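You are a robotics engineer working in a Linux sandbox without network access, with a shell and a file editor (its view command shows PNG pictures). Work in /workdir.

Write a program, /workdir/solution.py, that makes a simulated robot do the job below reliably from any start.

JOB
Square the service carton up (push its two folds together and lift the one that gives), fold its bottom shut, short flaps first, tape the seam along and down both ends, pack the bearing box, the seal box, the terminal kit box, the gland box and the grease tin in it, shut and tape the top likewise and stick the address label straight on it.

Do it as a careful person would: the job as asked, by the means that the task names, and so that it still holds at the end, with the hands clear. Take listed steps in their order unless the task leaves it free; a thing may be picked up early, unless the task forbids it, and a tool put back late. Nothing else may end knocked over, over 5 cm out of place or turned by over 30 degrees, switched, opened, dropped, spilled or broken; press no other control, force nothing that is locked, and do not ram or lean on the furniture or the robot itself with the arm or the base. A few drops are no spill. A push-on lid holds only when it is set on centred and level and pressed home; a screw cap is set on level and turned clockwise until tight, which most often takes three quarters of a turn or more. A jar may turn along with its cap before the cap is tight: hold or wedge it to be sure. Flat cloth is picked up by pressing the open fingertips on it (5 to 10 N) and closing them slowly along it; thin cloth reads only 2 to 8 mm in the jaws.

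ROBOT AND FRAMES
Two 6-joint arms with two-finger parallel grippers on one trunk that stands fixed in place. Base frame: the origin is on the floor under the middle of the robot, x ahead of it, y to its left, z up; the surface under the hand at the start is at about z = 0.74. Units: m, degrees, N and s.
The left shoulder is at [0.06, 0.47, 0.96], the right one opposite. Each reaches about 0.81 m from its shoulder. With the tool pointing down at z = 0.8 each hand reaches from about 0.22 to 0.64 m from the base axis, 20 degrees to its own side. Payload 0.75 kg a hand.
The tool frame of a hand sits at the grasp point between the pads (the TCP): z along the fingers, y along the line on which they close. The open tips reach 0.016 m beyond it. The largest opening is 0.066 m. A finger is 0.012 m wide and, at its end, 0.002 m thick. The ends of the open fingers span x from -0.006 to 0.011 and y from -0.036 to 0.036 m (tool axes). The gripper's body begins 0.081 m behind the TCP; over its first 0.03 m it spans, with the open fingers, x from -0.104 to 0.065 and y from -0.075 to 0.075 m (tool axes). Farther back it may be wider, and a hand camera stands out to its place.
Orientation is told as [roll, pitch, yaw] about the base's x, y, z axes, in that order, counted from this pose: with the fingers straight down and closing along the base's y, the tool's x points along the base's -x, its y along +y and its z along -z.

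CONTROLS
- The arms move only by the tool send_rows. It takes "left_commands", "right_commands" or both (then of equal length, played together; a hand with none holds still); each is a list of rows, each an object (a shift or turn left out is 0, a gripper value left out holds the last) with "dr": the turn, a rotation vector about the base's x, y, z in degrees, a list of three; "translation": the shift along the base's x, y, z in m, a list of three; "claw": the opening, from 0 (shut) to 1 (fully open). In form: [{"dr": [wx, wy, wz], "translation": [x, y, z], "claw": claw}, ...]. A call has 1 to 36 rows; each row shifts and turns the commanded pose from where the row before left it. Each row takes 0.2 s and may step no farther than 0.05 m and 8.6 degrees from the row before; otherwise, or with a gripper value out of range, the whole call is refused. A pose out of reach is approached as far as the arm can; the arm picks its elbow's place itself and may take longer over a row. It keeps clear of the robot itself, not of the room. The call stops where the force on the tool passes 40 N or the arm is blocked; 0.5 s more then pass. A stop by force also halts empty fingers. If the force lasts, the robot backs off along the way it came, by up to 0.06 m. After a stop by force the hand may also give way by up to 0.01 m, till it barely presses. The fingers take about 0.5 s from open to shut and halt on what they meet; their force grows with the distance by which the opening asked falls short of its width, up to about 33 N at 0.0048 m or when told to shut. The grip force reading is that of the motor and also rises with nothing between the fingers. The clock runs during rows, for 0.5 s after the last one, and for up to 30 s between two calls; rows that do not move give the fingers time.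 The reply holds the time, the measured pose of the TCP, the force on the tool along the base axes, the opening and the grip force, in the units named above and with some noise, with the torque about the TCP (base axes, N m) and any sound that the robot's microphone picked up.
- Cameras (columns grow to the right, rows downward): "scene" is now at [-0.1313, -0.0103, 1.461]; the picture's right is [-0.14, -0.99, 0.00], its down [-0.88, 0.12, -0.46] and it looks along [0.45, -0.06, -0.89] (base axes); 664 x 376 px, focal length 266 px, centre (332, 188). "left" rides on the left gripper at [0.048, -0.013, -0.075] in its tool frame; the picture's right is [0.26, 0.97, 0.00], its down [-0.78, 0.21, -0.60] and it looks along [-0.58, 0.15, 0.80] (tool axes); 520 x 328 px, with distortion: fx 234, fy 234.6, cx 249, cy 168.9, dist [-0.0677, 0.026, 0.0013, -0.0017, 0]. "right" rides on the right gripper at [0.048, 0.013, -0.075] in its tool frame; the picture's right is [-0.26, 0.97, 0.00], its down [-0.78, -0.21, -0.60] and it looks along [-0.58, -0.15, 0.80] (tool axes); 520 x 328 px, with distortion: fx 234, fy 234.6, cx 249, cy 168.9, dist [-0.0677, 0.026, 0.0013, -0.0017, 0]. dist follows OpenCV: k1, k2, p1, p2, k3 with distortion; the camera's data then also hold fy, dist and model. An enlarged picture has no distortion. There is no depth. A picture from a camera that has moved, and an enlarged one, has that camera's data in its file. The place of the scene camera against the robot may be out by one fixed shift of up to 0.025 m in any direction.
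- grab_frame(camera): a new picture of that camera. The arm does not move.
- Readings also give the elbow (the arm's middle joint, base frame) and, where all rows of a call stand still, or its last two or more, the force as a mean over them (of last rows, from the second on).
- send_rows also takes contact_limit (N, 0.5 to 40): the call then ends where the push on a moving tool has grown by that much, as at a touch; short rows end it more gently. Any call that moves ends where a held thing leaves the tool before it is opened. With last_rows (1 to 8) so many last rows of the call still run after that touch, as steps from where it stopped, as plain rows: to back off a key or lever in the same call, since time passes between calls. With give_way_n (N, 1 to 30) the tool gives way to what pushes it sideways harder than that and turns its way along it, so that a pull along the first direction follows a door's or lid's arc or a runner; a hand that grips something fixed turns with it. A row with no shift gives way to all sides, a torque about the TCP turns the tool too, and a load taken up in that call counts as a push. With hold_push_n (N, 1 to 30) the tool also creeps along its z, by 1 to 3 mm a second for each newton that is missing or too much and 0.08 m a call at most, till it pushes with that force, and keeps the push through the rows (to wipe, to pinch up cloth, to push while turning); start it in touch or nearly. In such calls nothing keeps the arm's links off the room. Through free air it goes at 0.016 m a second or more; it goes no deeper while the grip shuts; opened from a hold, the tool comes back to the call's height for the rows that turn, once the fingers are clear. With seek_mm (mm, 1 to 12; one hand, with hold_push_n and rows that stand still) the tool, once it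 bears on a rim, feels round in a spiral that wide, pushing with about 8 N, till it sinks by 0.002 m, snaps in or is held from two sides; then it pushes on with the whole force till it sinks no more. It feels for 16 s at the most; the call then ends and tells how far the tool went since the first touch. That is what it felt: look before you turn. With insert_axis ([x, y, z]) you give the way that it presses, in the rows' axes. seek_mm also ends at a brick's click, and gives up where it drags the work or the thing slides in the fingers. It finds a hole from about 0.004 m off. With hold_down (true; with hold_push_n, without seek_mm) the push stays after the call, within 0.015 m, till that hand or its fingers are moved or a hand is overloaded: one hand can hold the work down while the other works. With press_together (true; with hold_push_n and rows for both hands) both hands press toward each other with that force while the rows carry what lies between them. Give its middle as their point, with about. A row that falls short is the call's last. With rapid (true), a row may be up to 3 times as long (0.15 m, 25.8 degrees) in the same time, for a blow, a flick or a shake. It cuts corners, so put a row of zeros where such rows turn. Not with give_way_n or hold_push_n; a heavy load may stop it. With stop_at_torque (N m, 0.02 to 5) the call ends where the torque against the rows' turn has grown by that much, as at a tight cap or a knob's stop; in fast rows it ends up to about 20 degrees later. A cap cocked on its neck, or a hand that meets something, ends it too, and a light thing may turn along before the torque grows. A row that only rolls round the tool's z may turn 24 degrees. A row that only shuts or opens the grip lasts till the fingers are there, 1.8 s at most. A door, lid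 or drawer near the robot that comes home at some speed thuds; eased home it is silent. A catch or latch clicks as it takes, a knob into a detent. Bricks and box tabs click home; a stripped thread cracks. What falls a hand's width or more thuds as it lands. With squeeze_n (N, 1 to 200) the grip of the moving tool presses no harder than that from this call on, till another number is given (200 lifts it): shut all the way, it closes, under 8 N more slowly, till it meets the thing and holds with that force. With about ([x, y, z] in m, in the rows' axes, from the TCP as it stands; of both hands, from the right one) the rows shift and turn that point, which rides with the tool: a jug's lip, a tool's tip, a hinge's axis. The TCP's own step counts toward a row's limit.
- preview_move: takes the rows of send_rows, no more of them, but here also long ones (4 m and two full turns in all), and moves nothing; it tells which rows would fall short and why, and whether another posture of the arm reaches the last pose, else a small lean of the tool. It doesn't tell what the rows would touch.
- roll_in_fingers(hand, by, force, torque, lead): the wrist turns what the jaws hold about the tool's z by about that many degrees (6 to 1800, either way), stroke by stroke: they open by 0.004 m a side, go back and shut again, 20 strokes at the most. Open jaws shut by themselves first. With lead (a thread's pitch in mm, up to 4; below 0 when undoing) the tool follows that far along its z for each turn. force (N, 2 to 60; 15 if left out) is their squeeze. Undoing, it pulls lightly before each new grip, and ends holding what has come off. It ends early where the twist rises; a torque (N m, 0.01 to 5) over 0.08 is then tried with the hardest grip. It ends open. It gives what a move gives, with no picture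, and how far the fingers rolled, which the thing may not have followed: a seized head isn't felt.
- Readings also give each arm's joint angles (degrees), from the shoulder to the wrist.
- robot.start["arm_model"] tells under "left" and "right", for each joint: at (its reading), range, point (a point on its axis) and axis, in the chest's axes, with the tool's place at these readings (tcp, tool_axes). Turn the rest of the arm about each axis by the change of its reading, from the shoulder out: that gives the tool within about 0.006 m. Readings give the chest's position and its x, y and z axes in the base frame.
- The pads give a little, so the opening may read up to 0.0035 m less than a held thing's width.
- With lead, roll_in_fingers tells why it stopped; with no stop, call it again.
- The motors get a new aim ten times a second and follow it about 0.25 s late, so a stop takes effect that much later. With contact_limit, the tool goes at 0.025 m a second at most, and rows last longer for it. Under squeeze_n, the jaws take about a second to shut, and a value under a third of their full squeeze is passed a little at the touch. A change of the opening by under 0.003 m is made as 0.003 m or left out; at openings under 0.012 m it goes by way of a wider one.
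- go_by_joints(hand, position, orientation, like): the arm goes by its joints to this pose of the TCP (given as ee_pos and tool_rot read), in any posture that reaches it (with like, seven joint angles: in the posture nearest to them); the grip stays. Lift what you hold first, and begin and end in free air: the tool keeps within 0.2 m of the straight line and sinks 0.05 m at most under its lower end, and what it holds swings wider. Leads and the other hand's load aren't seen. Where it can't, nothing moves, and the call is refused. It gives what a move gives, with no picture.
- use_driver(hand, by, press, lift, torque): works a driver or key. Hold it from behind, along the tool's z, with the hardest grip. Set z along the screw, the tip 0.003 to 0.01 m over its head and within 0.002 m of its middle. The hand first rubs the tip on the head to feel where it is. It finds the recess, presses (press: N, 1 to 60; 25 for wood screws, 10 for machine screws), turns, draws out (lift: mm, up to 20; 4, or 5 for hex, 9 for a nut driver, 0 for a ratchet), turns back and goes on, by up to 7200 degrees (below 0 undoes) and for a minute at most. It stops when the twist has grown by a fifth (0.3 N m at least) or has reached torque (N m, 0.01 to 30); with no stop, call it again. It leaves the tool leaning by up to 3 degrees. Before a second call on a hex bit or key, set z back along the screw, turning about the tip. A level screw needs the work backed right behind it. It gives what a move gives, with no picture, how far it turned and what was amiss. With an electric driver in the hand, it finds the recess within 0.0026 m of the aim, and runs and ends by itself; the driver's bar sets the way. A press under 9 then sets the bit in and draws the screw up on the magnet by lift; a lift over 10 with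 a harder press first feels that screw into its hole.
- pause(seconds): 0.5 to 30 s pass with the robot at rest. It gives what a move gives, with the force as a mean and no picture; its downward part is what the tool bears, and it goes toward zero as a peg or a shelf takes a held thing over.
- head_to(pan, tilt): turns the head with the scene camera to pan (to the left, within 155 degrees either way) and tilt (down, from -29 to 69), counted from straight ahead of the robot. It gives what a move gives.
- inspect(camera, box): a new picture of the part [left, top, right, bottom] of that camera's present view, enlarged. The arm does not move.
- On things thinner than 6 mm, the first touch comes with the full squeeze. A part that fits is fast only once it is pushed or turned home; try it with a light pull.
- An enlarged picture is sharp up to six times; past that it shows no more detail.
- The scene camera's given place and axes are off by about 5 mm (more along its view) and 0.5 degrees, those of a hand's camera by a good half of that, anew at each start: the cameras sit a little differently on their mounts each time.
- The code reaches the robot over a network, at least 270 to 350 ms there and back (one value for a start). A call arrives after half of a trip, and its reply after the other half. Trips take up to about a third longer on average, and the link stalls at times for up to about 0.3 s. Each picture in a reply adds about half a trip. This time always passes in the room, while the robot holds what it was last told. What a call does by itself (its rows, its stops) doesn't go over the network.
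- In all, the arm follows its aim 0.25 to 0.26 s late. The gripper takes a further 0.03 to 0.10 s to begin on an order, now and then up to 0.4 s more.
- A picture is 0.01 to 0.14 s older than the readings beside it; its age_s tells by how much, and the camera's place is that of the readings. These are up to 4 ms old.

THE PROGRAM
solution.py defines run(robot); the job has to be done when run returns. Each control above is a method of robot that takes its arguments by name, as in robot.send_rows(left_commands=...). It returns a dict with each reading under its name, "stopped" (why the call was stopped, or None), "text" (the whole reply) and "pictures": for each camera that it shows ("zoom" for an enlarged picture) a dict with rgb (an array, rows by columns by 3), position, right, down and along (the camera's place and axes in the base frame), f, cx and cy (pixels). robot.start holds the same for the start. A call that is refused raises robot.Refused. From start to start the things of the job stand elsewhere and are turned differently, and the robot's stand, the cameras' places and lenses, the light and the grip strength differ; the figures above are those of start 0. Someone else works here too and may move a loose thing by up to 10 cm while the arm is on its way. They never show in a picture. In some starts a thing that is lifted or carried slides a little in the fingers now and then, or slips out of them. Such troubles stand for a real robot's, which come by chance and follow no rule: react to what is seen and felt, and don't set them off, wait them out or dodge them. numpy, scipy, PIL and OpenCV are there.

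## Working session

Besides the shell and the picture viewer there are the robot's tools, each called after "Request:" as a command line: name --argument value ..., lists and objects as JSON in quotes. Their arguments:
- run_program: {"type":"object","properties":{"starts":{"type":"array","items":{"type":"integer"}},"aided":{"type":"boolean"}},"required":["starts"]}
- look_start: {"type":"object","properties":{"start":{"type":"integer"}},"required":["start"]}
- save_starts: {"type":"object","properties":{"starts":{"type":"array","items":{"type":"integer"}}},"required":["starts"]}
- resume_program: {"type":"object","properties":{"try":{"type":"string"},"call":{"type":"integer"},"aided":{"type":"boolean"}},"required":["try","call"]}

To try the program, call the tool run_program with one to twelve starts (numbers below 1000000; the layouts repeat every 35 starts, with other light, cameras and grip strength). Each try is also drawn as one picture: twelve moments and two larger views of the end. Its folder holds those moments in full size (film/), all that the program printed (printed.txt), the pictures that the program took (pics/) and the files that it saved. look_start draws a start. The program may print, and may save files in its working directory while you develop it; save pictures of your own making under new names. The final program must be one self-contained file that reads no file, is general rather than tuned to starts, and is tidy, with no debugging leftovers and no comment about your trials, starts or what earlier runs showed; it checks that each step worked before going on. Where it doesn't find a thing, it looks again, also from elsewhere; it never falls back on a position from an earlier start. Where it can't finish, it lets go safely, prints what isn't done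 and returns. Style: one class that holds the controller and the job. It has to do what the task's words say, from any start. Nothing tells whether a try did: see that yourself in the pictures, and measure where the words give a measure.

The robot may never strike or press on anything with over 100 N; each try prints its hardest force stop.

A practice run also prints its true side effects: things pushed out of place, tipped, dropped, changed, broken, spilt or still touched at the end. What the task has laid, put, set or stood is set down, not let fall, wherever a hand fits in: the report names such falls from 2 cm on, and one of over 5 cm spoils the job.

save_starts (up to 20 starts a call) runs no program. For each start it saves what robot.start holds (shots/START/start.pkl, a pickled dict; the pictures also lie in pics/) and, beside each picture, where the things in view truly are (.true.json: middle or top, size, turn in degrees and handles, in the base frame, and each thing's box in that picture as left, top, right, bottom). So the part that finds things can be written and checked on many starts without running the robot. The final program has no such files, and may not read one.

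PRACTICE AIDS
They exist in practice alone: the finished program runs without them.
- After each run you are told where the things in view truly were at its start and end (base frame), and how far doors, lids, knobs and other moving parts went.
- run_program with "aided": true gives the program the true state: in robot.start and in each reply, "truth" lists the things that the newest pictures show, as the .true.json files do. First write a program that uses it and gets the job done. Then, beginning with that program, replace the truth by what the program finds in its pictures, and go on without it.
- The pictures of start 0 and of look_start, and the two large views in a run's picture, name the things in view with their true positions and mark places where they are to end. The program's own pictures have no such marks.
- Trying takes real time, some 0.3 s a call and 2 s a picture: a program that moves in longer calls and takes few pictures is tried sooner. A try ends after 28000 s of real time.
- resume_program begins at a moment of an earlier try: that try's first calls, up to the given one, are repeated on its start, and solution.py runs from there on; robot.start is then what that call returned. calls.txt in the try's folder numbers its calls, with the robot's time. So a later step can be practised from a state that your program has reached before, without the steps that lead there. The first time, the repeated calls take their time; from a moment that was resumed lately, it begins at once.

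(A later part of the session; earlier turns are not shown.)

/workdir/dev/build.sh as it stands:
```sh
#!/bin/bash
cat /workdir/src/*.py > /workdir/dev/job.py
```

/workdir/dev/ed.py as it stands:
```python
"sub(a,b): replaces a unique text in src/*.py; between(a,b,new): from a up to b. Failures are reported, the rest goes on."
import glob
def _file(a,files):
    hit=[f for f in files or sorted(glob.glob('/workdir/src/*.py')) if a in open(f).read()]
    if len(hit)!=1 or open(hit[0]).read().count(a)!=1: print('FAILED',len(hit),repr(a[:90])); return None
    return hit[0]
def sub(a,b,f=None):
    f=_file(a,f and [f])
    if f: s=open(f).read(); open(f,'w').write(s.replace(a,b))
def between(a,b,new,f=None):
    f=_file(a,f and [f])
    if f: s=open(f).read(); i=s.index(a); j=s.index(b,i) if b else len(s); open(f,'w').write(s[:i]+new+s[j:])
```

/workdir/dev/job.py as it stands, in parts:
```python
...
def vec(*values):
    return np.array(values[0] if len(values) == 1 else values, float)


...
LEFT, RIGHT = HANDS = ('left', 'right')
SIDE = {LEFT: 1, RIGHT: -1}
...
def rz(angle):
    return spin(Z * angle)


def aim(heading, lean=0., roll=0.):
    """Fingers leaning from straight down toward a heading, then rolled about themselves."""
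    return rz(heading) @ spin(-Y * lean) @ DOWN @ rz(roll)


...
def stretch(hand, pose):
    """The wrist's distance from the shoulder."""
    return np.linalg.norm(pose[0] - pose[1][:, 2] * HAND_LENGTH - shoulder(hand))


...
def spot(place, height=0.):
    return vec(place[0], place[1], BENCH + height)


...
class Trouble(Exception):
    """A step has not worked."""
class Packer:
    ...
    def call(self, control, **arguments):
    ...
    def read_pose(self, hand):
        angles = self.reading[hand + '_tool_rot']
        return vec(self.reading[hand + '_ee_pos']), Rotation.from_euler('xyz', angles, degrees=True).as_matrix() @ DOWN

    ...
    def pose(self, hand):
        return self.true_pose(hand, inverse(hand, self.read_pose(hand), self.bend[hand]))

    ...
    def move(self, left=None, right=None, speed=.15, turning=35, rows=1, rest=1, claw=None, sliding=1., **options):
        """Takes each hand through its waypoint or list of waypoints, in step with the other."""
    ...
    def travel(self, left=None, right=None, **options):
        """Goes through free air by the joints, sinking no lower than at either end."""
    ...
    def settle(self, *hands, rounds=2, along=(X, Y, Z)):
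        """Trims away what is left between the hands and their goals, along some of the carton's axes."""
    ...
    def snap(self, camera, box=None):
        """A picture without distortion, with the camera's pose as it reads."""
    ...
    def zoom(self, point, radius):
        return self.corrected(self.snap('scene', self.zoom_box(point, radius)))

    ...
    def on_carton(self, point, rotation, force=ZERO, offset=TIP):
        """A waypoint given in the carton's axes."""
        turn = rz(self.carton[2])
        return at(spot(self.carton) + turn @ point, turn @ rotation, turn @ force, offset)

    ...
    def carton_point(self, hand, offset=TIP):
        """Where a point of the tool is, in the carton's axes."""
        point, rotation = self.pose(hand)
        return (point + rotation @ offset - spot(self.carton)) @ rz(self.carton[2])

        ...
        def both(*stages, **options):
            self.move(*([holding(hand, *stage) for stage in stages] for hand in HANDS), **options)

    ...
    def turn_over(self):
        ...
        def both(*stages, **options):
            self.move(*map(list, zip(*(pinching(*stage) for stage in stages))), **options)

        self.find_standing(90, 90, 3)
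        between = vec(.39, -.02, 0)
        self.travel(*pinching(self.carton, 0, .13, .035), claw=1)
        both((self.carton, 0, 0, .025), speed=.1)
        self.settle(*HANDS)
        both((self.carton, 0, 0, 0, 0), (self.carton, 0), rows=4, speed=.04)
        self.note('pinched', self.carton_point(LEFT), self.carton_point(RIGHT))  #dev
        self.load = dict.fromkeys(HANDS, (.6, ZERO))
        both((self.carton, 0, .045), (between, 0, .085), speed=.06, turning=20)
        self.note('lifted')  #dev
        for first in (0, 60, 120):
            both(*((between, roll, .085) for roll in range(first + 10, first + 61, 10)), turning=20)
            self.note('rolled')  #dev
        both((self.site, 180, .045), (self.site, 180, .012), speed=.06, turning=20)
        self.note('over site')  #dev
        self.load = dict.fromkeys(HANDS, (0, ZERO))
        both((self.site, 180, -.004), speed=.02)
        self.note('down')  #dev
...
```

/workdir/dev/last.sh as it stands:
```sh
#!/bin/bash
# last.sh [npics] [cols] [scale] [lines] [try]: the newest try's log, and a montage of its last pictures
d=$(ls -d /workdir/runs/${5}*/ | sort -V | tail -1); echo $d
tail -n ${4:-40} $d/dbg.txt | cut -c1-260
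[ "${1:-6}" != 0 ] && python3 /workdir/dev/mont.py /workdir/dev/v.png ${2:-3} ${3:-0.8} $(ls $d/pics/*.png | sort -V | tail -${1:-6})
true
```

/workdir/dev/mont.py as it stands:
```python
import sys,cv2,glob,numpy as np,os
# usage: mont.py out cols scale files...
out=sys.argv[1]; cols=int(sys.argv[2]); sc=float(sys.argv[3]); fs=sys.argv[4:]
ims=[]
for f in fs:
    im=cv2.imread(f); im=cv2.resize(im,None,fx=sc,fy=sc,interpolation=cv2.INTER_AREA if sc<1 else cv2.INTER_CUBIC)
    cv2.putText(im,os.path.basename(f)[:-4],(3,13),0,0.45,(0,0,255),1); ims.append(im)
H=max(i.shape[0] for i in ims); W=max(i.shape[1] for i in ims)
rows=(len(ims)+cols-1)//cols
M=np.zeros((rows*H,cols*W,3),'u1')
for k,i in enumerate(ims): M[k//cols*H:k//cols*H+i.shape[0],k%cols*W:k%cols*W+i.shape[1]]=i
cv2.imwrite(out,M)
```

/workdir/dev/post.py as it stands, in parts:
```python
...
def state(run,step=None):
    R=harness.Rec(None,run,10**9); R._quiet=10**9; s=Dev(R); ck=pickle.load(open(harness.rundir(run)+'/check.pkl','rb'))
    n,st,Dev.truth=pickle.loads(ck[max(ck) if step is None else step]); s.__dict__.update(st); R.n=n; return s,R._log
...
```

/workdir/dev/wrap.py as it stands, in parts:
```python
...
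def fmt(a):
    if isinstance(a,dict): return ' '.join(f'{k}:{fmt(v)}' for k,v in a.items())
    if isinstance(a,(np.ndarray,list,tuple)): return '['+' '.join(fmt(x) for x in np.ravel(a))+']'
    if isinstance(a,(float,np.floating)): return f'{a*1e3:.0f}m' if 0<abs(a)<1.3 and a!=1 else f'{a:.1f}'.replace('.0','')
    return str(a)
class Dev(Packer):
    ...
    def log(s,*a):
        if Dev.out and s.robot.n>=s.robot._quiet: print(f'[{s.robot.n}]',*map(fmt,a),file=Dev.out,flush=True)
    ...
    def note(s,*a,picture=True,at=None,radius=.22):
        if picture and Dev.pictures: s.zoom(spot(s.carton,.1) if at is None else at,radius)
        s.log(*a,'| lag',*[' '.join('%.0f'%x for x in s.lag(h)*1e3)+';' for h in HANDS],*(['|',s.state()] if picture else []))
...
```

View /workdir/dev/v.png

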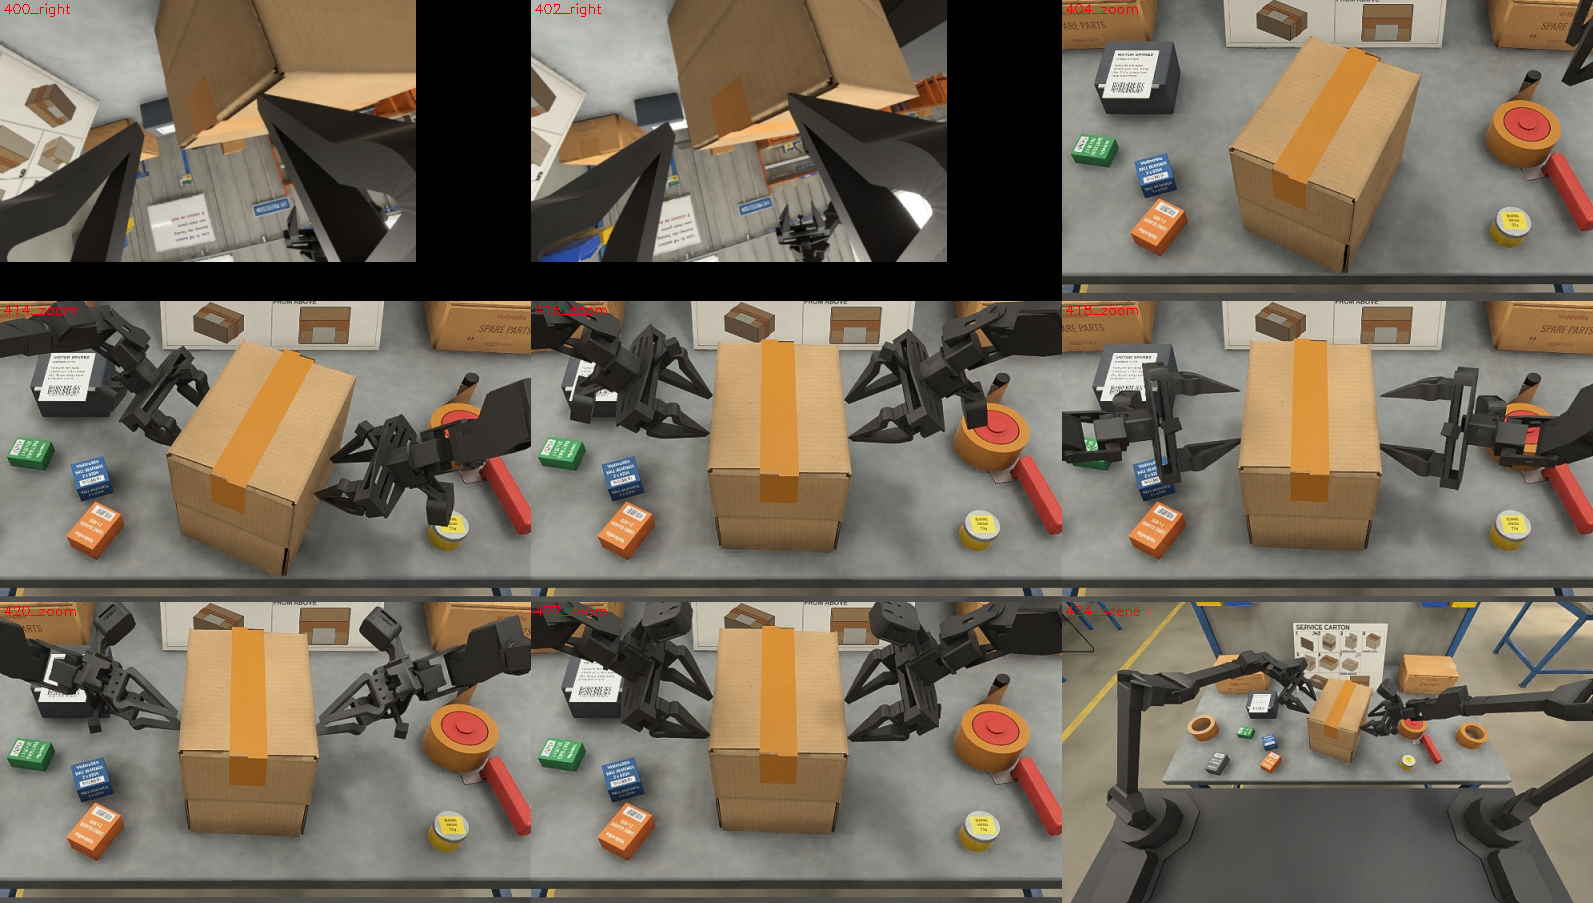

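```bash
cd /workdir && cat > dev/calls.py <<'EOF'
import sys; sys.path.insert(0,'/workdir/dev')
from post import *
run,a,b=sys.argv[1:4]; s,L=state(run)
for n in range(int(a),min(int(b)+1,len(L))):
    k,kw,r=L[n]
    if not isinstance(r,dict) or k in('inspect','grab_frame'): continue
    s.reading.update(r)
    print(n,k[:5],len(kw.get('left_commands') or kw.get('right_commands') or []),'t',r['t'],*[f"| {h[0]} {fmt(s.pose(h)[0])} F{np.round(r[h+'_ft_force'],1)} op{r[h+'_opening']*1e3:.0f} s{stretch(h,s.read_pose(h)):.3f}" for h in HANDS],r.get('heard') or '',(r['stopped'] or '')[:60])
EOF
python3 dev/calls.py 080 358 374; ls runs/080_start21/film
```

```text
358 send_ 36 t 673.4 | l [448m 80m 985m] F[-7.   5.5 -1.4] op66 s0.539 | r [338m -171m 983m] F[ 1.8 -0.7  3.2] op66 s0.327  
359 send_ 3 t 675.0 | l [453m 73m 973m] F[-9.8  5.9 -0.2] op66 s0.543 | r [340m -172m 975m] F[ 1.1 -1.5  3. ] op66 s0.321  
360 send_ 8 t 677.5 | l [448m 63m 845m] F[1.5 0.4 2.9] op66 s0.521 | r [347m -160m 845m] F[1.3 1.1 4.6] op66 s0.294  
361 send_ 2 t 678.8 | l [447m 66m 842m] F[ 8.2 -5.6 -4. ] op66 s0.520 | r [343m -163m 844m] F[ 6.5  4.6 -4.8] op66 s0.290  
362 send_ 2 t 680.3 | l [448m 68m 842m] F[11.5 -7.1 -5. ] op66 s0.520 | r [344m -162m 847m] F[ 3.1  1.4 -4.1] op66 s0.290  
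363 send_ 9 t 683.0 | l [443m 51m 844m] F[9.7 5.5 1. ] op66 s0.523 | r [353m -140m 845m] F[ -8.  -12.7   2.6] op66 s0.312  
365 send_ 12 t 686.9 | l [396m 87m 930m] F[10.9  2.3 -2.4] op66 s0.424 | r [389m -125m 929m] F[ -8.6 -12.4   0. ] op66 s0.405  
367 send_ 19 t 692.1 | l [387m 88m 929m] F[-7.7 14.4  8.1] op65 s0.321 | r [382m -126m 927m] F[ -8.6 -12.9   7.2] op65 s0.304  
369 send_ 25 t 698.6 | l [396m 85m 925m] F[ 0.2  5.5 -4.5] op66 s0.442 | r [392m -123m 920m] F[ 3.2 -4.1 -7.4] op66 s0.432  
371 send_ 19 t 704.0 | l [391m 81m 939m] F[9. 1. 2.] op66 s0.424 | r [390m -119m 935m] F[10.1 -1.9  1.2] op66 s0.407  
373 send_ 11 t 707.3 | l [450m 51m 938m] F[ 5.6 -2.5  0.1] op66 s0.526 | r [376m -144m 932m] F[-1.4 -1.1 -1.8] op66 s0.325  stopped in row 9 (left hand): the force on the tool passed i
00_437s.png
01_463s.png
02_489s.png
03_516s.png
04_546s.png
05_576s.png
06_576s.png
07_607s.png
08_640s.png
09_673s.png
10_708s.png
11_708s.png
```

View /workdir/runs/080_start21/film.png

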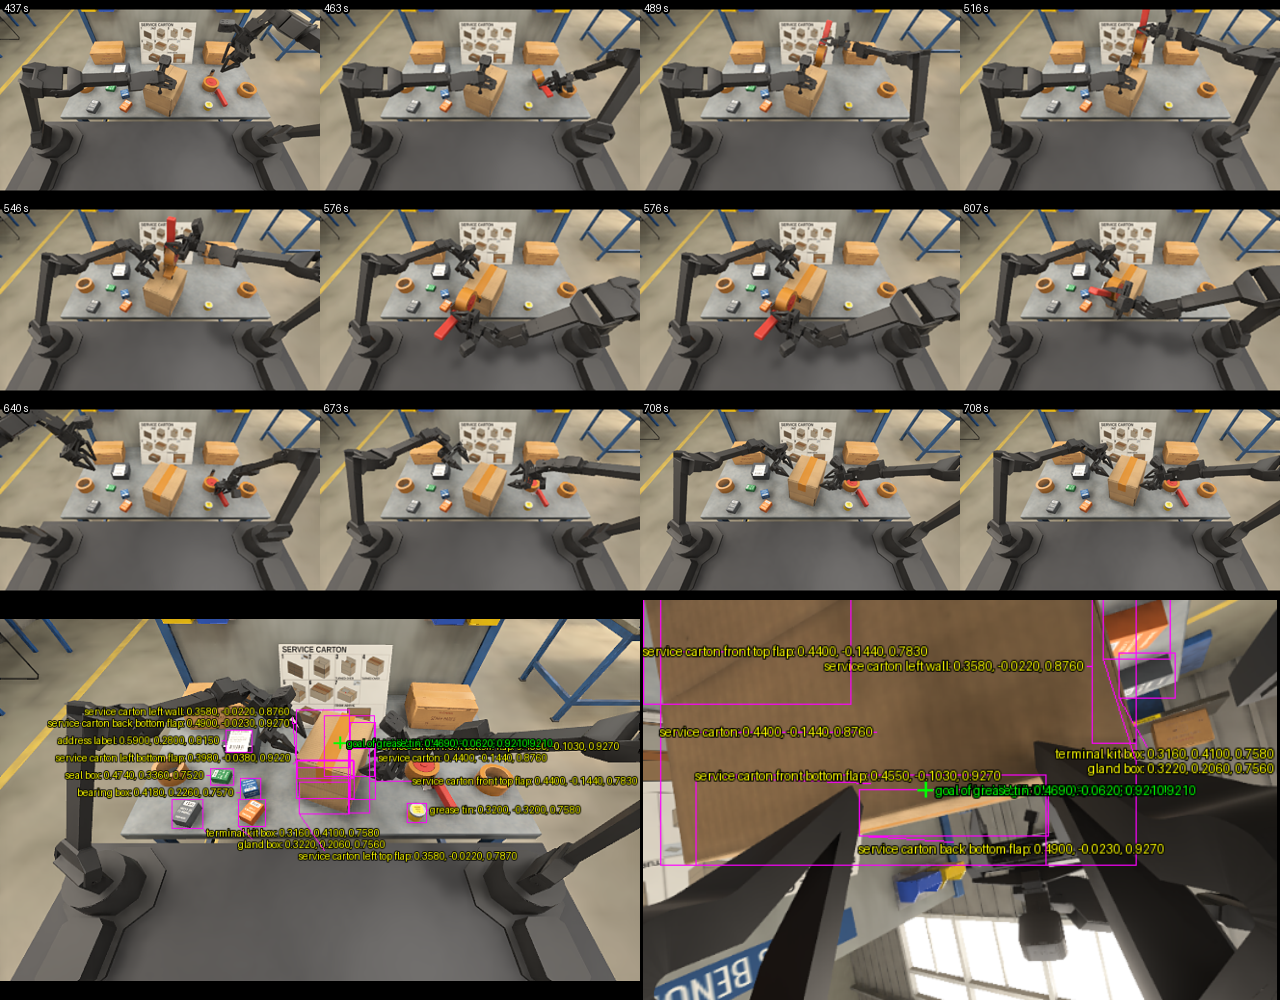

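```bash
cd /workdir && PYTHONPATH=dev python3 - <<'EOF'
from ed import *
sub("""        both((self.carton, 0, .045), (between, 0, .085), speed=.06, turning=20)
""","""        for lift in (.005,.01,.02,.03,.045):  #dev
            both((self.carton, 0, lift), speed=.03)  #dev
            self.note('lift', lift, self.carton_point(LEFT), self.carton_point(RIGHT), self.reading['left_ft_force'], self.reading['right_ft_force'], radius=.15)  #dev
            self.snap(LEFT)  #dev
        raise Trouble('test')  #dev
        both((self.carton, 0, .045), (between, 0, .085), speed=.06, turning=20)
""")
EOF
python3 dev/go.py 079 10
```

```text
(348, 'end of log')
resume 079_start21 348
```

Request:
resume_program --try "079_start21" --call 348 --aided true

```text
start 21: the program ran to its end; ended at 688 s after 27 calls; force stops 0; side effects: sp carton is still touched; sp carton back is still touched; picture: runs/081_start21/film.png
truly, at the start (base frame, m): service carton middle [0.44, 0.035, 0.742], turned -90.0 degrees; bearing box middle [0.418, 0.226, 0.757], turned -71.0 degrees; service carton inside top [0.395, 0.035, 0.828], turned -90.0 degrees; seal box middle [0.474, 0.336, 0.752], turned 170.0 degrees; terminal kit box middle [0.316, 0.41, 0.758], turned 76.0 degrees; gland box middle [0.322, 0.205, 0.756], turned 61.0 degrees; grease tin middle [0.32, -0.32, 0.758], turned -90.0 degrees; address label middle [0.59, 0.28, 0.815], turned -90.0 degrees; service carton front bottom flap middle [0.346, 0.035, 0.742], turned to 0.0 degrees (shut 90.0, open 0.0); service carton left bottom flap middle [0.35, 0.07, 0.749], turned to 0.0 degrees (shut 90.0, open 0.0); service carton back bottom flap middle [0.346, -0.135, 0.752], turned to 0.0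 degrees (shut 90.0, open 0.0); service carton left wall middle [0.44, 0.07, 0.749], turned to 2.0 degrees (shut 90.0, open 0.0); service carton back wall middle [0.44, -0.135, 0.752], turned to 178.0 degrees (shut 90.0, open 0.0); label feeder middle [0.616, 0.28, 0.777], turned -90.0 degrees; service carton left top flap middle [0.53, 0.07, 0.749], turned to 0.0 degrees (shut 90.0, open 0.0); service carton front top flap middle [0.534, 0.035, 0.742], turned to 0.0 degrees (shut 90.0, open 0.0)
truly, at the end (base frame, m): service carton middle [0.361, -0.12, 0.877], turned -24.0 degrees; bearing box middle [0.418, 0.226, 0.757], turned -71.0 degrees; service carton inside top [0.397, -0.04, 0.921], turned -24.0 degrees; seal box middle [0.474, 0.336, 0.752], turned 170.0 degrees; terminal kit box middle [0.316, 0.41, 0.758], turned 76.0 degrees; gland box middle [0.322, 0.206, 0.756], turned 61.0 degrees; grease tin middle [0.32, -0.32, 0.758], turned -90.0 degrees; address label middle [0.59, 0.28, 0.815], turned -90.0 degrees; service carton back wall middle [0.438, 0.036, 0.876], turned to 92.3 degrees (shut 90.0, open 0.0); service carton front bottom flap middle [0.379, -0.08, 0.927], turned to 90.0 degrees (shut 90.0, open 0.0); service carton back bottom flap middle [0.421, -0.003, 0.927], turned to 90.2 degrees (shut 90.0, open 0.0); service carton back top flap middle [0.438, 0.036, 0.783], turned to 0.9 degrees (shut 90.0, open 0.0); service carton front top flap middle [0.361, -0.119, 0.783], turned to 0.1 degrees (shut 90.0, open 0.0); service carton right bottom flap middle [0.472, -0.073, 0.921], turned to 92.3 degrees (shut 90.0, open 0.0); service carton left bottom flap middle [0.327, -0.011, 0.922], turned to 92.3 degrees (shut 90.0, open 0.0);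 service carton right wall middle [0.511, -0.092, 0.876], turned to 87.8 degrees (shut 90.0, open 0.0)
truly, parts that move: service carton front bottom flap turns from 90 (shut) to 0 (open) degrees: 0 at the start, 0 to 90 on the way, 90 at the end; service carton left bottom flap turns from 90 (shut) to 0 (open) degrees: 0 at the start, 0 to 92.4 on the way, 92.3 at the end; service carton back bottom flap turns from 90 (shut) to 0 (open) degrees: 0 at the start, 0 to 90.3 on the way, 90.2 at the end; service carton left wall turns from 90 (shut) to 0 (open) degrees: 2 at the start, 2 to 87.8 on the way, 87.8 at the end; service carton back wall turns from 90 (shut) to 0 (open) degrees: 178 at the start, 92.2 to 178 on the way, 92.3 at the end; service carton left top flap turns from 90 (shut) to 0 (open) degrees: 0 at the start, 0 to 0 on the way, 0 at the end; service carton front top flap turns from 90 (shut) to 0 (open) degrees: 0 at the start, 0 to 0.2 on the way, 0.1 at the end; service carton right bottom flap turns from 90 (shut) to 0 (open) degrees: 92.4 at the start, 92.3 to 92.4 on the way, 92.3 at the end
TROUBLE turn the carton over test
```

```bash
cd /workdir && dev/last.sh 9 3 0.8 60 | cut -c1-200
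```

```text
/workdir/runs/081_start21/
[348] STEP 10 turn the carton over t 649.2
[352] carton [396m -47m -24.3 90.1 90.1 90.1 91] [470m 673m 750m] | [396m -44m 921m -26 90] bb=90 bt=2 fb=90 lb=92 rb=92 rw=88
[359] pinched [7m 99m 94m] [2m -90m 91m] | lag -9 -5 -0; -2 1 2; | [396m -42m 921m -24 90] bb=90 fb=90 lb=92 rb=92 rw=88
[361] lift 5m [6m 100m 96m] [1m -89m 99m] [6.8 10.4 -7.1] [-4 -10.8 -6.3] | lag -9 -7 3; -2 -0 -0; | [397m -41m 921m -24 90] bb=90 fb=90 lb=92 rb=92 rw=88
[364] lift 10m [7m 100m 101m] [1m -88m 105m] [8.2 8.8 -6.4] [-2.9 -11.2 -6.8] | lag -10 -7 3; -2 -1 -1; | [397m -40m 921m -24 90] bb=90 fb=90 lb=92 rb=92 rw=88
[367] lift 20m [7m 100m 113m] [1m -88m 115m] [5.9 8.9 -7] [-3.7 -11.4 -6.8] | lag -10 -7 1; -2 -1 -1; | [397m -40m 921m -24 90] bb=90 fb=90 lb=92 rb=92 rw=88
[370] lift 30m [8m 101m 122m] [1m -89m 125m] [6.5 9.5 -6.1] [-3 -10.9 -6.2] | lag -11 -6 2; -2 -1 -1; | [397m -40m 921m -24 90] bb=90 fb=90 lb=92 rb=92 rw=88
[373] lift 45m [7m 100m 137m] [0m -88m 140m] [6.7 7.6 -6.6] [-4 -8.3 -5.9] | lag -10 -7 2; -1 -1 -1; | [397m -40m 921m -24 90] bb=90 fb=90 lb=92 rb=92 rw=88
[374] TROUBLE test [1132 1026]
```

View /workdir/dev/v.png

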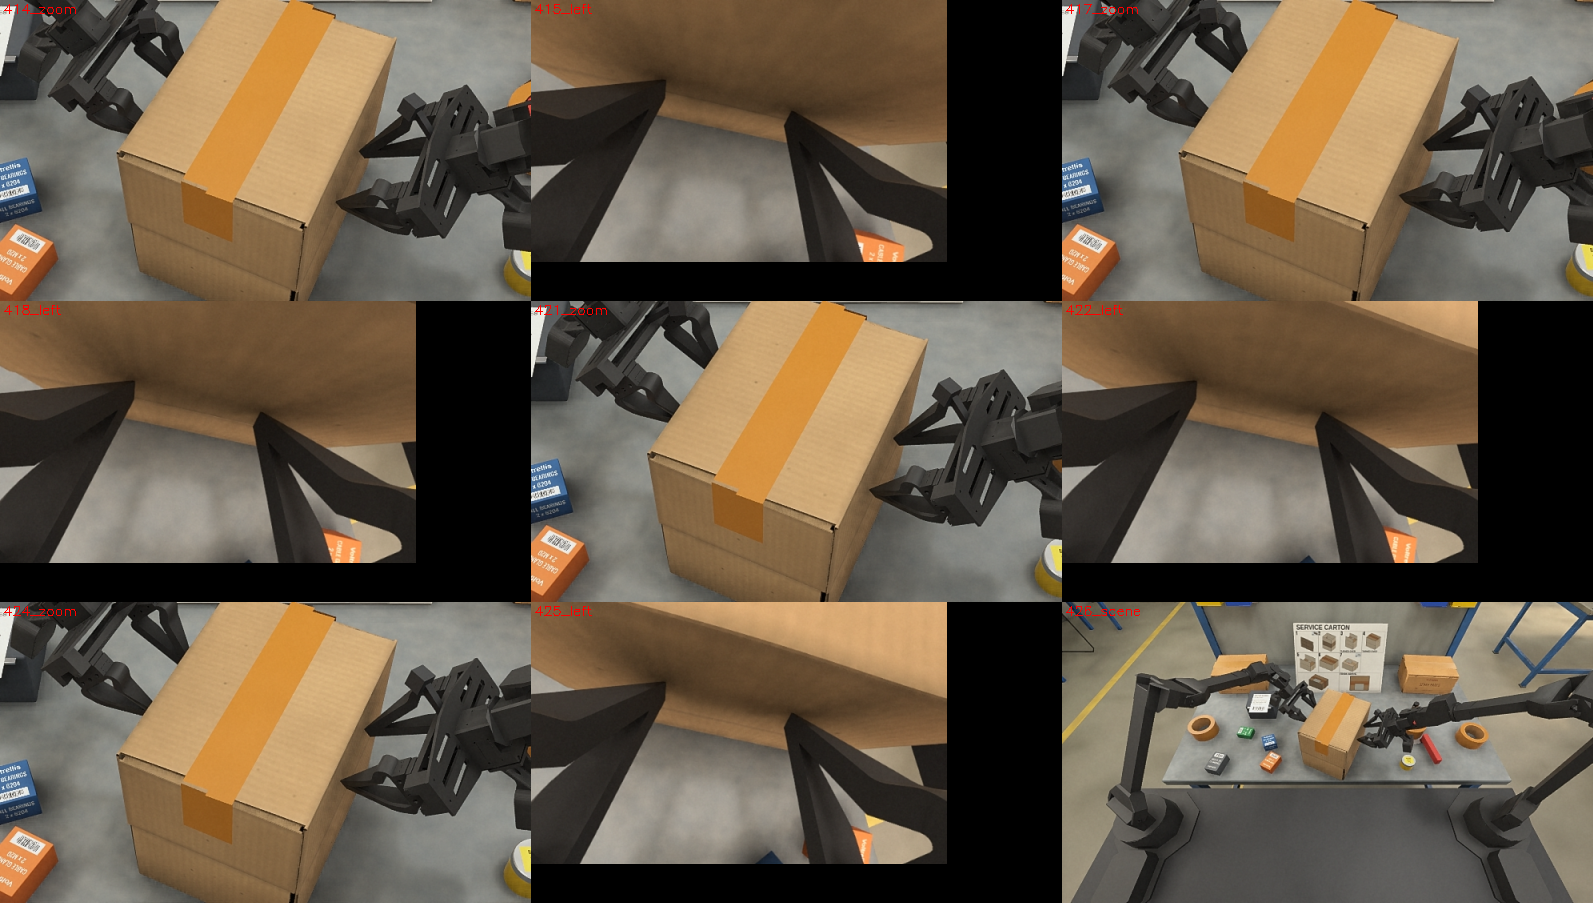

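```bash
cd /workdir && PYTHONPATH=dev python3 - <<'EOF'
from ed import *
between("        for lift in (.005,.01,.02,.03,.045):  #dev","        both((self.carton, 0, .045), (between","")
EOF
cat > dev/x2.py <<'EOF'

def turn2(self):
    self.carton=vec(.396,-.044,-25)
    def P(elev,roll,lift=0,gap=0,push=0):
        return [self.on_carton(vec(0,SIDE[h]*(.09+gap),.14+lift),aim(-90*SIDE[h],90-elev,roll),-Y*SIDE[h]*push) for h in HANDS]
    def z():
        self.zoom(spot(self.carton,.1),.2); return Dev.truth['c']['centre'][2]-.876
    first=True
    for elev,roll,claw,push in((45,0,1,8),(20,0,1,8),(5,0,1,8),(20,0,0,8),(20,90,1,8),(20,180,1,8),(30,180,1,8),(45,180,1,20)):
        if first: self.travel(*P(elev,roll,.1,.03),claw=claw); first=False
        self.travel(*P(elev,roll,.03,.03),claw=claw); self.move(*P(elev,roll,0,.02)); self.settle(*HANDS)
        self.move(*P(elev,roll),rows=3); self.move(*P(elev,roll,0,0,push),rows=3)
        a=self.carton_point(LEFT)[1]-self.carton_point(RIGHT)[1]
        self.move(*P(elev,roll,.025,0,push),speed=.06); F=[self.reading[h+'_ft_force']@rz(-25) for h in HANDS]; z1=z(); self.call('pause',seconds=3); z2=z()
        self.log(elev,roll,claw,push,'span',a,'z',z1,z2,*F,self.state())
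        self.move(*P(elev,roll,0,0,push),speed=.06); self.move(*P(elev,roll),rows=3); self.move(*P(elev,roll,0,.025))
    raise Trouble('test')
Dev.turn_over=turn2
EOF
python3 dev/go.py 079 10 -x dev/x2.py
```

```text
(348, 'end of log')
resume 079_start21 348
```

Request:
resume_program --try "079_start21" --call 348 --aided true

```text
start 21: the program ran to its end; ended at 698 s after 29 calls; force stops 0; side effects: none; picture: runs/082_start21/film.png
truly, at the start (base frame, m): service carton middle [0.44, 0.035, 0.742], turned -90.0 degrees; bearing box middle [0.418, 0.226, 0.757], turned -71.0 degrees; service carton inside top [0.395, 0.035, 0.828], turned -90.0 degrees; seal box middle [0.474, 0.336, 0.752], turned 170.0 degrees; terminal kit box middle [0.316, 0.41, 0.758], turned 76.0 degrees; gland box middle [0.322, 0.205, 0.756], turned 61.0 degrees; grease tin middle [0.32, -0.32, 0.758], turned -90.0 degrees; address label middle [0.59, 0.28, 0.815], turned -90.0 degrees; service carton front bottom flap middle [0.346, 0.035, 0.742], turned to 0.0 degrees (shut 90.0, open 0.0); service carton left bottom flap middle [0.35, 0.07, 0.749], turned to 0.0 degrees (shut 90.0, open 0.0); service carton back bottom flap middle [0.346, -0.135, 0.752], turned to 0.0 degrees (shut 90.0, open 0.0); service carton left wall middle [0.44, 0.07, 0.749], turned to 2.0 degrees (shut 90.0, open 0.0); service carton back wall middle [0.44, -0.135, 0.752], turned to 178.0 degrees (shut 90.0, open 0.0); label feeder middle [0.616, 0.28, 0.777], turned -90.0 degrees; service carton left top flap middle [0.53, 0.07, 0.749], turned to 0.0 degrees (shut 90.0, open 0.0); service carton front top flap middle [0.534, 0.035, 0.742], turned to 0.0 degrees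 (shut 90.0, open 0.0)
truly, at the end (base frame, m): service carton middle [0.36, -0.122, 0.876], turned -25.0 degrees; bearing box middle [0.418, 0.226, 0.757], turned -71.0 degrees; service carton inside top [0.397, -0.043, 0.921], turned -25.0 degrees; seal box middle [0.474, 0.336, 0.752], turned 170.0 degrees; terminal kit box middle [0.316, 0.41, 0.758], turned 76.0 degrees; gland box middle [0.322, 0.206, 0.756], turned 61.0 degrees; grease tin middle [0.32, -0.32, 0.758], turned -90.0 degrees; address label middle [0.59, 0.28, 0.815], turned -90.0 degrees; service carton back wall middle [0.439, 0.033, 0.876], turned to 92.2 degrees (shut 90.0, open 0.0); service carton back bottom flap middle [0.421, -0.006, 0.927], turned to 90.2 degrees (shut 90.0, open 0.0); service carton front bottom flap middle [0.378, -0.082, 0.927], turned to 89.9 degrees (shut 90.0, open 0.0); service carton back top flap middle [0.439, 0.032, 0.783], turned to 0.9 degrees (shut 90.0, open 0.0); service carton front top flap middle [0.36, -0.121, 0.783], turned to 0.2 degrees (shut 90.0, open 0.0); service carton right bottom flap middle [0.471, -0.077, 0.922], turned to 92.3 degrees (shut 90.0, open 0.0); service carton left bottom flap middle [0.328, -0.012, 0.922], turned to 92.3 degrees (shut 90.0, open 0.0); service carton right wall middle [0.51, -0.096, 0.876], turned to 87.8 degrees (shut 90.0, open 0.0)
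truly, parts that move: service carton front bottom flap turns from 90 (shut) to 0 (open) degrees: 0 at the start, 0 to 90 on the way, 89.9 at the end; service carton left bottom flap turns from 90 (shut) to 0 (open) degrees: 0 at the start, 0 to 92.4 on the way, 92.3 at the end; service carton back bottom flap turns from 90 (shut) to 0 (open) degrees: 0 at the start, 0 to 90.3 on the way, 90.2 at the end; service carton left wall turns from 90 (shut) to 0 (open) degrees: 2 at the start, 2 to 87.8 on the way, 87.8 at the end; service carton back wall turns from 90 (shut) to 0 (open) degrees: 178 at the start, 92.2 to 178 on the way, 92.2 at the end; service carton left top flap turns from 90 (shut) to 0 (open) degrees: 0 at the start, 0 to 0 on the way, 0 at the end; service carton front top flap turns from 90 (shut) to 0 (open) degrees: 0 at the start, 0 to 0.2 on the way, 0.2 at the end; service carton back top flap turns from 90 (shut) to 0 (open) degrees: 2.1 at the start, 0.9 to 2.1 on the way, 0.9 at the end
TROUBLE turn the carton over the right arm cannot reach [ 0.343 -0.158  0.881]
```

```bash
cd /workdir && dev/last.sh 0 3 0.8 60 | cut -c1-200
```

```text
/workdir/runs/082_start21/
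[348] STEP 10 turn the carton over t 649.2
[359] 45 0 1 8 span 179m z 0 1m [2.8 7 -6.5] [-1017m -6.1 -6.3] [396m -44m 921m -25 90] bb=90 fb=90 lb=92 rb=92 rw=88
[372] 20 0 1 8 span 178m z 0 1m [4.7 6.6 -6] [-540m -8.3 -8.7] [396m -43m 921m -25 90] bb=90 fb=90 lb=92 rb=92 rw=88
[376] TROUBLE the right arm cannot reach [ 0.343 -0.158  0.881] [1127 1156 398 375]
```

```bash
cd /workdir && python3 - <<'EOF'
s=open('/workdir/dev/x2.py').read()
s=s.replace("((45,0,1,8),(20,0,1,8),(5,0,1,8),(20,0,0,8),(20,90,1,8),(20,180,1,8),(30,180,1,8),(45,180,1,20))","((30,0,1,0),(30,0,1,4),(30,0,1,12),(30,0,1,20),(30,0,0,12),(30,90,1,12))")
s=s.replace("self.move(*P(elev,roll),rows=3); self.move(*P(elev,roll,0,0,push),rows=3)","g=.01*(push==0); self.move(*P(elev,roll,0,g),rows=3); self.move(*P(elev,roll,0,g,push),rows=3)")
s=s.replace("P(elev,roll,.025,0,push)","P(elev,roll,.025,g,push)").replace("self.move(*P(elev,roll,0,0,push),speed=.06); self.move(*P(elev,roll),rows=3);","self.move(*P(elev,roll,0,g,push),speed=.06); self.log('  down',*[self.reading[h+'_ft_force']@rz(-25) for h in HANDS]); self.move(*P(elev,roll),rows=3);")
open('/workdir/dev/x2.py','w').write(s)
EOF
python3 dev/go.py 079 10 -x dev/x2.py
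```

```text
(348, 'end of log')
resume 079_start21 348
```

Request:
resume_program --try "079_start21" --call 348 --aided true

```text
start 21: the program ran to its end; ended at 726 s after 47 calls; force stops 0; side effects: sp carton is still touched; sp carton back is still touched; picture: runs/083_start21/film.png
truly, at the start (base frame, m): service carton middle [0.44, 0.035, 0.742], turned -90.0 degrees; bearing box middle [0.418, 0.226, 0.757], turned -71.0 degrees; service carton inside top [0.395, 0.035, 0.828], turned -90.0 degrees; seal box middle [0.474, 0.336, 0.752], turned 170.0 degrees; terminal kit box middle [0.316, 0.41, 0.758], turned 76.0 degrees; gland box middle [0.322, 0.205, 0.756], turned 61.0 degrees; grease tin middle [0.32, -0.32, 0.758], turned -90.0 degrees; address label middle [0.59, 0.28, 0.815], turned -90.0 degrees; service carton front bottom flap middle [0.346, 0.035, 0.742], turned to 0.0 degrees (shut 90.0, open 0.0); service carton left bottom flap middle [0.35, 0.07, 0.749], turned to 0.0 degrees (shut 90.0, open 0.0); service carton back bottom flap middle [0.346, -0.135, 0.752], turned to 0.0 degrees (shut 90.0, open 0.0); service carton left wall middle [0.44, 0.07, 0.749], turned to 2.0 degrees (shut 90.0, open 0.0); service carton back wall middle [0.44, -0.135, 0.752], turned to 178.0 degrees (shut 90.0, open 0.0); label feeder middle [0.616, 0.28, 0.777], turned -90.0 degrees; service carton left top flap middle [0.53, 0.07, 0.749], turned to 0.0 degrees (shut 90.0, open 0.0); service carton front top flap middle [0.534, 0.035, 0.742], turned to 0.0 degrees (shut 90.0, open 0.0)
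truly, at the end (base frame, m): service carton middle [0.36, -0.12, 0.876], turned -25.0 degrees; bearing box middle [0.418, 0.226, 0.757], turned -71.0 degrees; service carton inside top [0.397, -0.041, 0.921], turned -25.0 degrees; seal box middle [0.474, 0.336, 0.752], turned 170.0 degrees; terminal kit box middle [0.316, 0.41, 0.758], turned 76.0 degrees; gland box middle [0.322, 0.206, 0.756], turned 61.0 degrees; grease tin middle [0.32, -0.32, 0.758], turned -90.0 degrees; address label middle [0.59, 0.28, 0.815], turned -90.0 degrees; service carton back wall middle [0.44, 0.035, 0.876], turned to 92.3 degrees (shut 90.0, open 0.0); service carton back bottom flap middle [0.421, -0.004, 0.927], turned to 90.1 degrees (shut 90.0, open 0.0); service carton front bottom flap middle [0.378, -0.08, 0.927], turned to 89.9 degrees (shut 90.0, open 0.0); service carton front top flap middle [0.36, -0.119, 0.783], turned to 0.2 degrees (shut 90.0, open 0.0); service carton back top flap middle [0.439, 0.034, 0.783], turned to 1.0 degrees (shut 90.0, open 0.0); service carton left bottom flap middle [0.328, -0.01, 0.922], turned to 92.2 degrees (shut 90.0, open 0.0); service carton right bottom flap middle [0.472, -0.074, 0.922], turned to 92.2 degrees (shut 90.0, open 0.0); service carton left wall middle [0.29, 0.01, 0.876], turned to 87.8 degrees (shut 90.0, open 0.0)
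truly, parts that move: service carton front bottom flap turns from 90 (shut) to 0 (open) degrees: 0 at the start, 0 to 90 on the way, 89.9 at the end; service carton left bottom flap turns from 90 (shut) to 0 (open) degrees: 0 at the start, 0 to 92.4 on the way, 92.2 at the end; service carton back bottom flap turns from 90 (shut) to 0 (open) degrees: 0 at the start, 0 to 90.3 on the way, 90.1 at the end; service carton left wall turns from 90 (shut) to 0 (open) degrees: 2 at the start, 2 to 87.8 on the way, 87.8 at the end; service carton back wall turns from 90 (shut) to 0 (open) degrees: 178 at the start, 92.2 to 178 on the way, 92.3 at the end; service carton left top flap turns from 90 (shut) to 0 (open) degrees: 0 at the start, 0 to 0 on the way, 0 at the end; service carton front top flap turns from 90 (shut) to 0 (open) degrees: 0 at the start, 0 to 0.2 on the way, 0.2 at the end; service carton back top flap turns from 90 (shut) to 0 (open) degrees: 2.1 at the start, 1 to 2.1 on the way, 1 at the end
TROUBLE turn the carton over a move was cut short (stopped in row 4 (left hand): the arm was blocked (hand on something outside); the commanded pose is now the measured one)
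```

```bash
cd /workdir && dev/last.sh 0 3 0.8 60 | cut -c1-200
```

```text
/workdir/runs/083_start21/
[348] STEP 10 turn the carton over t 649.2
[359] 30 0 1 0 span 199m z 0 0 [2.9 -526m -5.6] [719m 115m -7.9] [396m -44m 921m -26 90] bb=90 bt=2 fb=90 lb=92 rb=92 rw=88
[360]   down [1.5 48m 3.9] [659m 1190m 4.9]
[372] 30 0 1 4 span 179m z 0 1m [2.7 2.3 -6.9] [627m -3.2 -7.7] [396m -44m 921m -25 90] bb=90 bt=1 fb=90 lb=92 rb=92 rw=88
[373]   down [1167m 3.4 2.9] [1135m -2.7 4.8]
[385] 30 0 1 12 span 178m z 0 0 [4.2 10.7 -6.4] [-1.5 -12.5 -7.3] [397m -41m 921m -25 90] bb=90 bt=1 fb=90 lb=92 rb=92 rw=88
[386]   down [3 12.2 4.7] [-281m -11.9 3.7]
[394] STOP stopped in row 4 (left hand): the arm was blocked (hand on something outside); the commanded pose is now the measured one []
[394] TROUBLE a move was cut short (stopped in row 4 (left hand): the arm was blocked (hand on something outside); the commanded pose is now the measured one) [1127 1157 405 423]
```

```bash
cd /workdir && python3 - <<'EOF'
s=open('/workdir/dev/x2.py').read()
s=s.replace("((30,0,1,0),(30,0,1,4),(30,0,1,12),(30,0,1,20),(30,0,0,12),(30,90,1,12))","((30,0,0,10),(50,0,0,10),(30,90,0,10),(30,90,1,10),(45,180,0,10),(25,180,0,10))")
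open('/workdir/dev/x2.py','w').write(s)
EOF
python3 dev/go.py 079 10 -x dev/x2.py
```

```text
(348, 'end of log')
resume 079_start21 348
```

Request:
resume_program --try "079_start21" --call 348 --aided true

```text
start 21: the program ran to its end; ended at 794 s after 81 calls; force stops 0; side effects: none; picture: runs/084_start21/film.png
truly, at the start (base frame, m): service carton middle [0.44, 0.035, 0.742], turned -90.0 degrees; bearing box middle [0.418, 0.226, 0.757], turned -71.0 degrees; service carton inside top [0.395, 0.035, 0.828], turned -90.0 degrees; seal box middle [0.474, 0.336, 0.752], turned 170.0 degrees; terminal kit box middle [0.316, 0.41, 0.758], turned 76.0 degrees; gland box middle [0.322, 0.205, 0.756], turned 61.0 degrees; grease tin middle [0.32, -0.32, 0.758], turned -90.0 degrees; address label middle [0.59, 0.28, 0.815], turned -90.0 degrees; service carton front bottom flap middle [0.346, 0.035, 0.742], turned to 0.0 degrees (shut 90.0, open 0.0); service carton left bottom flap middle [0.35, 0.07, 0.749], turned to 0.0 degrees (shut 90.0, open 0.0); service carton back bottom flap middle [0.346, -0.135, 0.752], turned to 0.0 degrees (shut 90.0, open 0.0); service carton left wall middle [0.44, 0.07, 0.749], turned to 2.0 degrees (shut 90.0, open 0.0); service carton back wall middle [0.44, -0.135, 0.752], turned to 178.0 degrees (shut 90.0, open 0.0); label feeder middle [0.616, 0.28, 0.777], turned -90.0 degrees; service carton left top flap middle [0.53, 0.07, 0.749], turned to 0.0 degrees (shut 90.0, open 0.0); service carton front top flap middle [0.534, 0.035, 0.742], turned to 0.0 degrees (shut 90.0, open 0.0)
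truly, at the end (base frame, m): service carton middle [0.357, -0.12, 0.876], turned -27.0 degrees; bearing box middle [0.418, 0.226, 0.757], turned -71.0 degrees; service carton inside top [0.396, -0.042, 0.921], turned -27.0 degrees; seal box middle [0.474, 0.336, 0.752], turned 170.0 degrees; terminal kit box middle [0.316, 0.41, 0.758], turned 76.0 degrees; gland box middle [0.322, 0.206, 0.756], turned 61.0 degrees; grease tin middle [0.32, -0.32, 0.758], turned -90.0 degrees; address label middle [0.59, 0.28, 0.815], turned -90.0 degrees; service carton back wall middle [0.441, 0.032, 0.876], turned to 92.3 degrees (shut 90.0, open 0.0); service carton front bottom flap middle [0.376, -0.081, 0.927], turned to 89.8 degrees (shut 90.0, open 0.0); service carton back bottom flap middle [0.422, -0.006, 0.927], turned to 89.8 degrees (shut 90.0, open 0.0); service carton back top flap middle [0.441, 0.032, 0.783], turned to 0.7 degrees (shut 90.0, open 0.0); service carton front top flap middle [0.357, -0.119, 0.783], turned to 0.5 degrees (shut 90.0, open 0.0); service carton left bottom flap middle [0.328, -0.01, 0.922], turned to 92.0 degrees (shut 90.0, open 0.0); service carton right bottom flap middle [0.47, -0.078, 0.922], turned to 92.0 degrees (shut 90.0, open 0.0); service carton left wall middle [0.29, 0.011, 0.876], turned to 87.7 degrees (shut 90.0, open 0.0)
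truly, parts that move: service carton front bottom flap turns from 90 (shut) to 0 (open) degrees: 0 at the start, 0 to 90 on the way, 89.8 at the end; service carton left bottom flap turns from 90 (shut) to 0 (open) degrees: 0 at the start, 0 to 92.4 on the way, 92 at the end; service carton back bottom flap turns from 90 (shut) to 0 (open) degrees: 0 at the start, 0 to 90.3 on the way, 89.8 at the end; service carton left wall turns from 90 (shut) to 0 (open) degrees: 2 at the start, 2 to 87.8 on the way, 87.7 at the end; service carton back wall turns from 90 (shut) to 0 (open) degrees: 178 at the start, 92.2 to 178 on the way, 92.3 at the end; service carton left top flap turns from 90 (shut) to 0 (open) degrees: 0 at the start, 0 to 0 on the way, 0 at the end; service carton front top flap turns from 90 (shut) to 0 (open) degrees: 0 at the start, 0 to 0.5 on the way, 0.5 at the end; service carton back top flap turns from 90 (shut) to 0 (open) degrees: 2.1 at the start, 0.7 to 2.1 on the way, 0.7 at the end
TROUBLE turn the carton over test
```

```bash
cd /workdir && dev/last.sh 0 3 0.8 60 | cut -c1-200
```

```text
/workdir/runs/084_start21/
[348] STEP 10 turn the carton over t 649.2
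[359] 30 0 0 10 span 178m z 1m 1m [2.7 8.4 -6.6] [831m -8.9 -8.4] [396m -44m 921m -25 90] bb=90 bt=1 fb=90 lb=92 rb=92 rw=88
[360]   down [2 10.8 4] [1296m -9.9 5.3]
[372] 50 0 0 10 span 180m z 1m 2m [2.5 8.8 -5.5] [-541m -10 -6.8] [397m -42m 922m -25 91] bb=90 fb=90 lb=92 rb=92 rw=88
[373]   down [2.5 9.6 3.4] [1.4 -10.6 4.6]
[386] 30 90 0 10 span 177m z 0 0 [4.5 8.6 -5.8] [674m -9.7 -7] [397m -43m 921m -26 90] bb=90 fb=90 lb=92 rb=92 rw=88
[387]   down [879m 10.9 2.9] [644m -9.2 4.5]
[399] 30 90 1 10 span 209m z 24m 26m [6.8 15.3 -7.7] [-887m -16.1 -7.2] [405m -34m 946m -27 90] bb=90 fb=90 lb=92 rb=92 rw=88
[400]   down [-3.2 17.8 2.4] [696m -17.1 2.3]
[412] 45 180 0 10 span 189m z 1m 1m [3.4 12.7 -5.2] [-1.6 -11.1 -6.1] [398m -40m 921m -26 90] bb=90 fb=90 lb=92 rb=92 rw=88
[413]   down [1097m 12.3 4.3] [1.5 -10.6 3.5]
[425] 25 180 0 10 span 184m z 1m 1m [2.3 11 -5.4] [-572m -12.7 -9.2] [397m -41m 921m -27 90] bb=90 fb=90 lb=92 rb=92 rw=88
[426]   down [1272m 12.2 2.8] [1115m -8.3 4.6]
[428] TROUBLE test [1127 1162]
```

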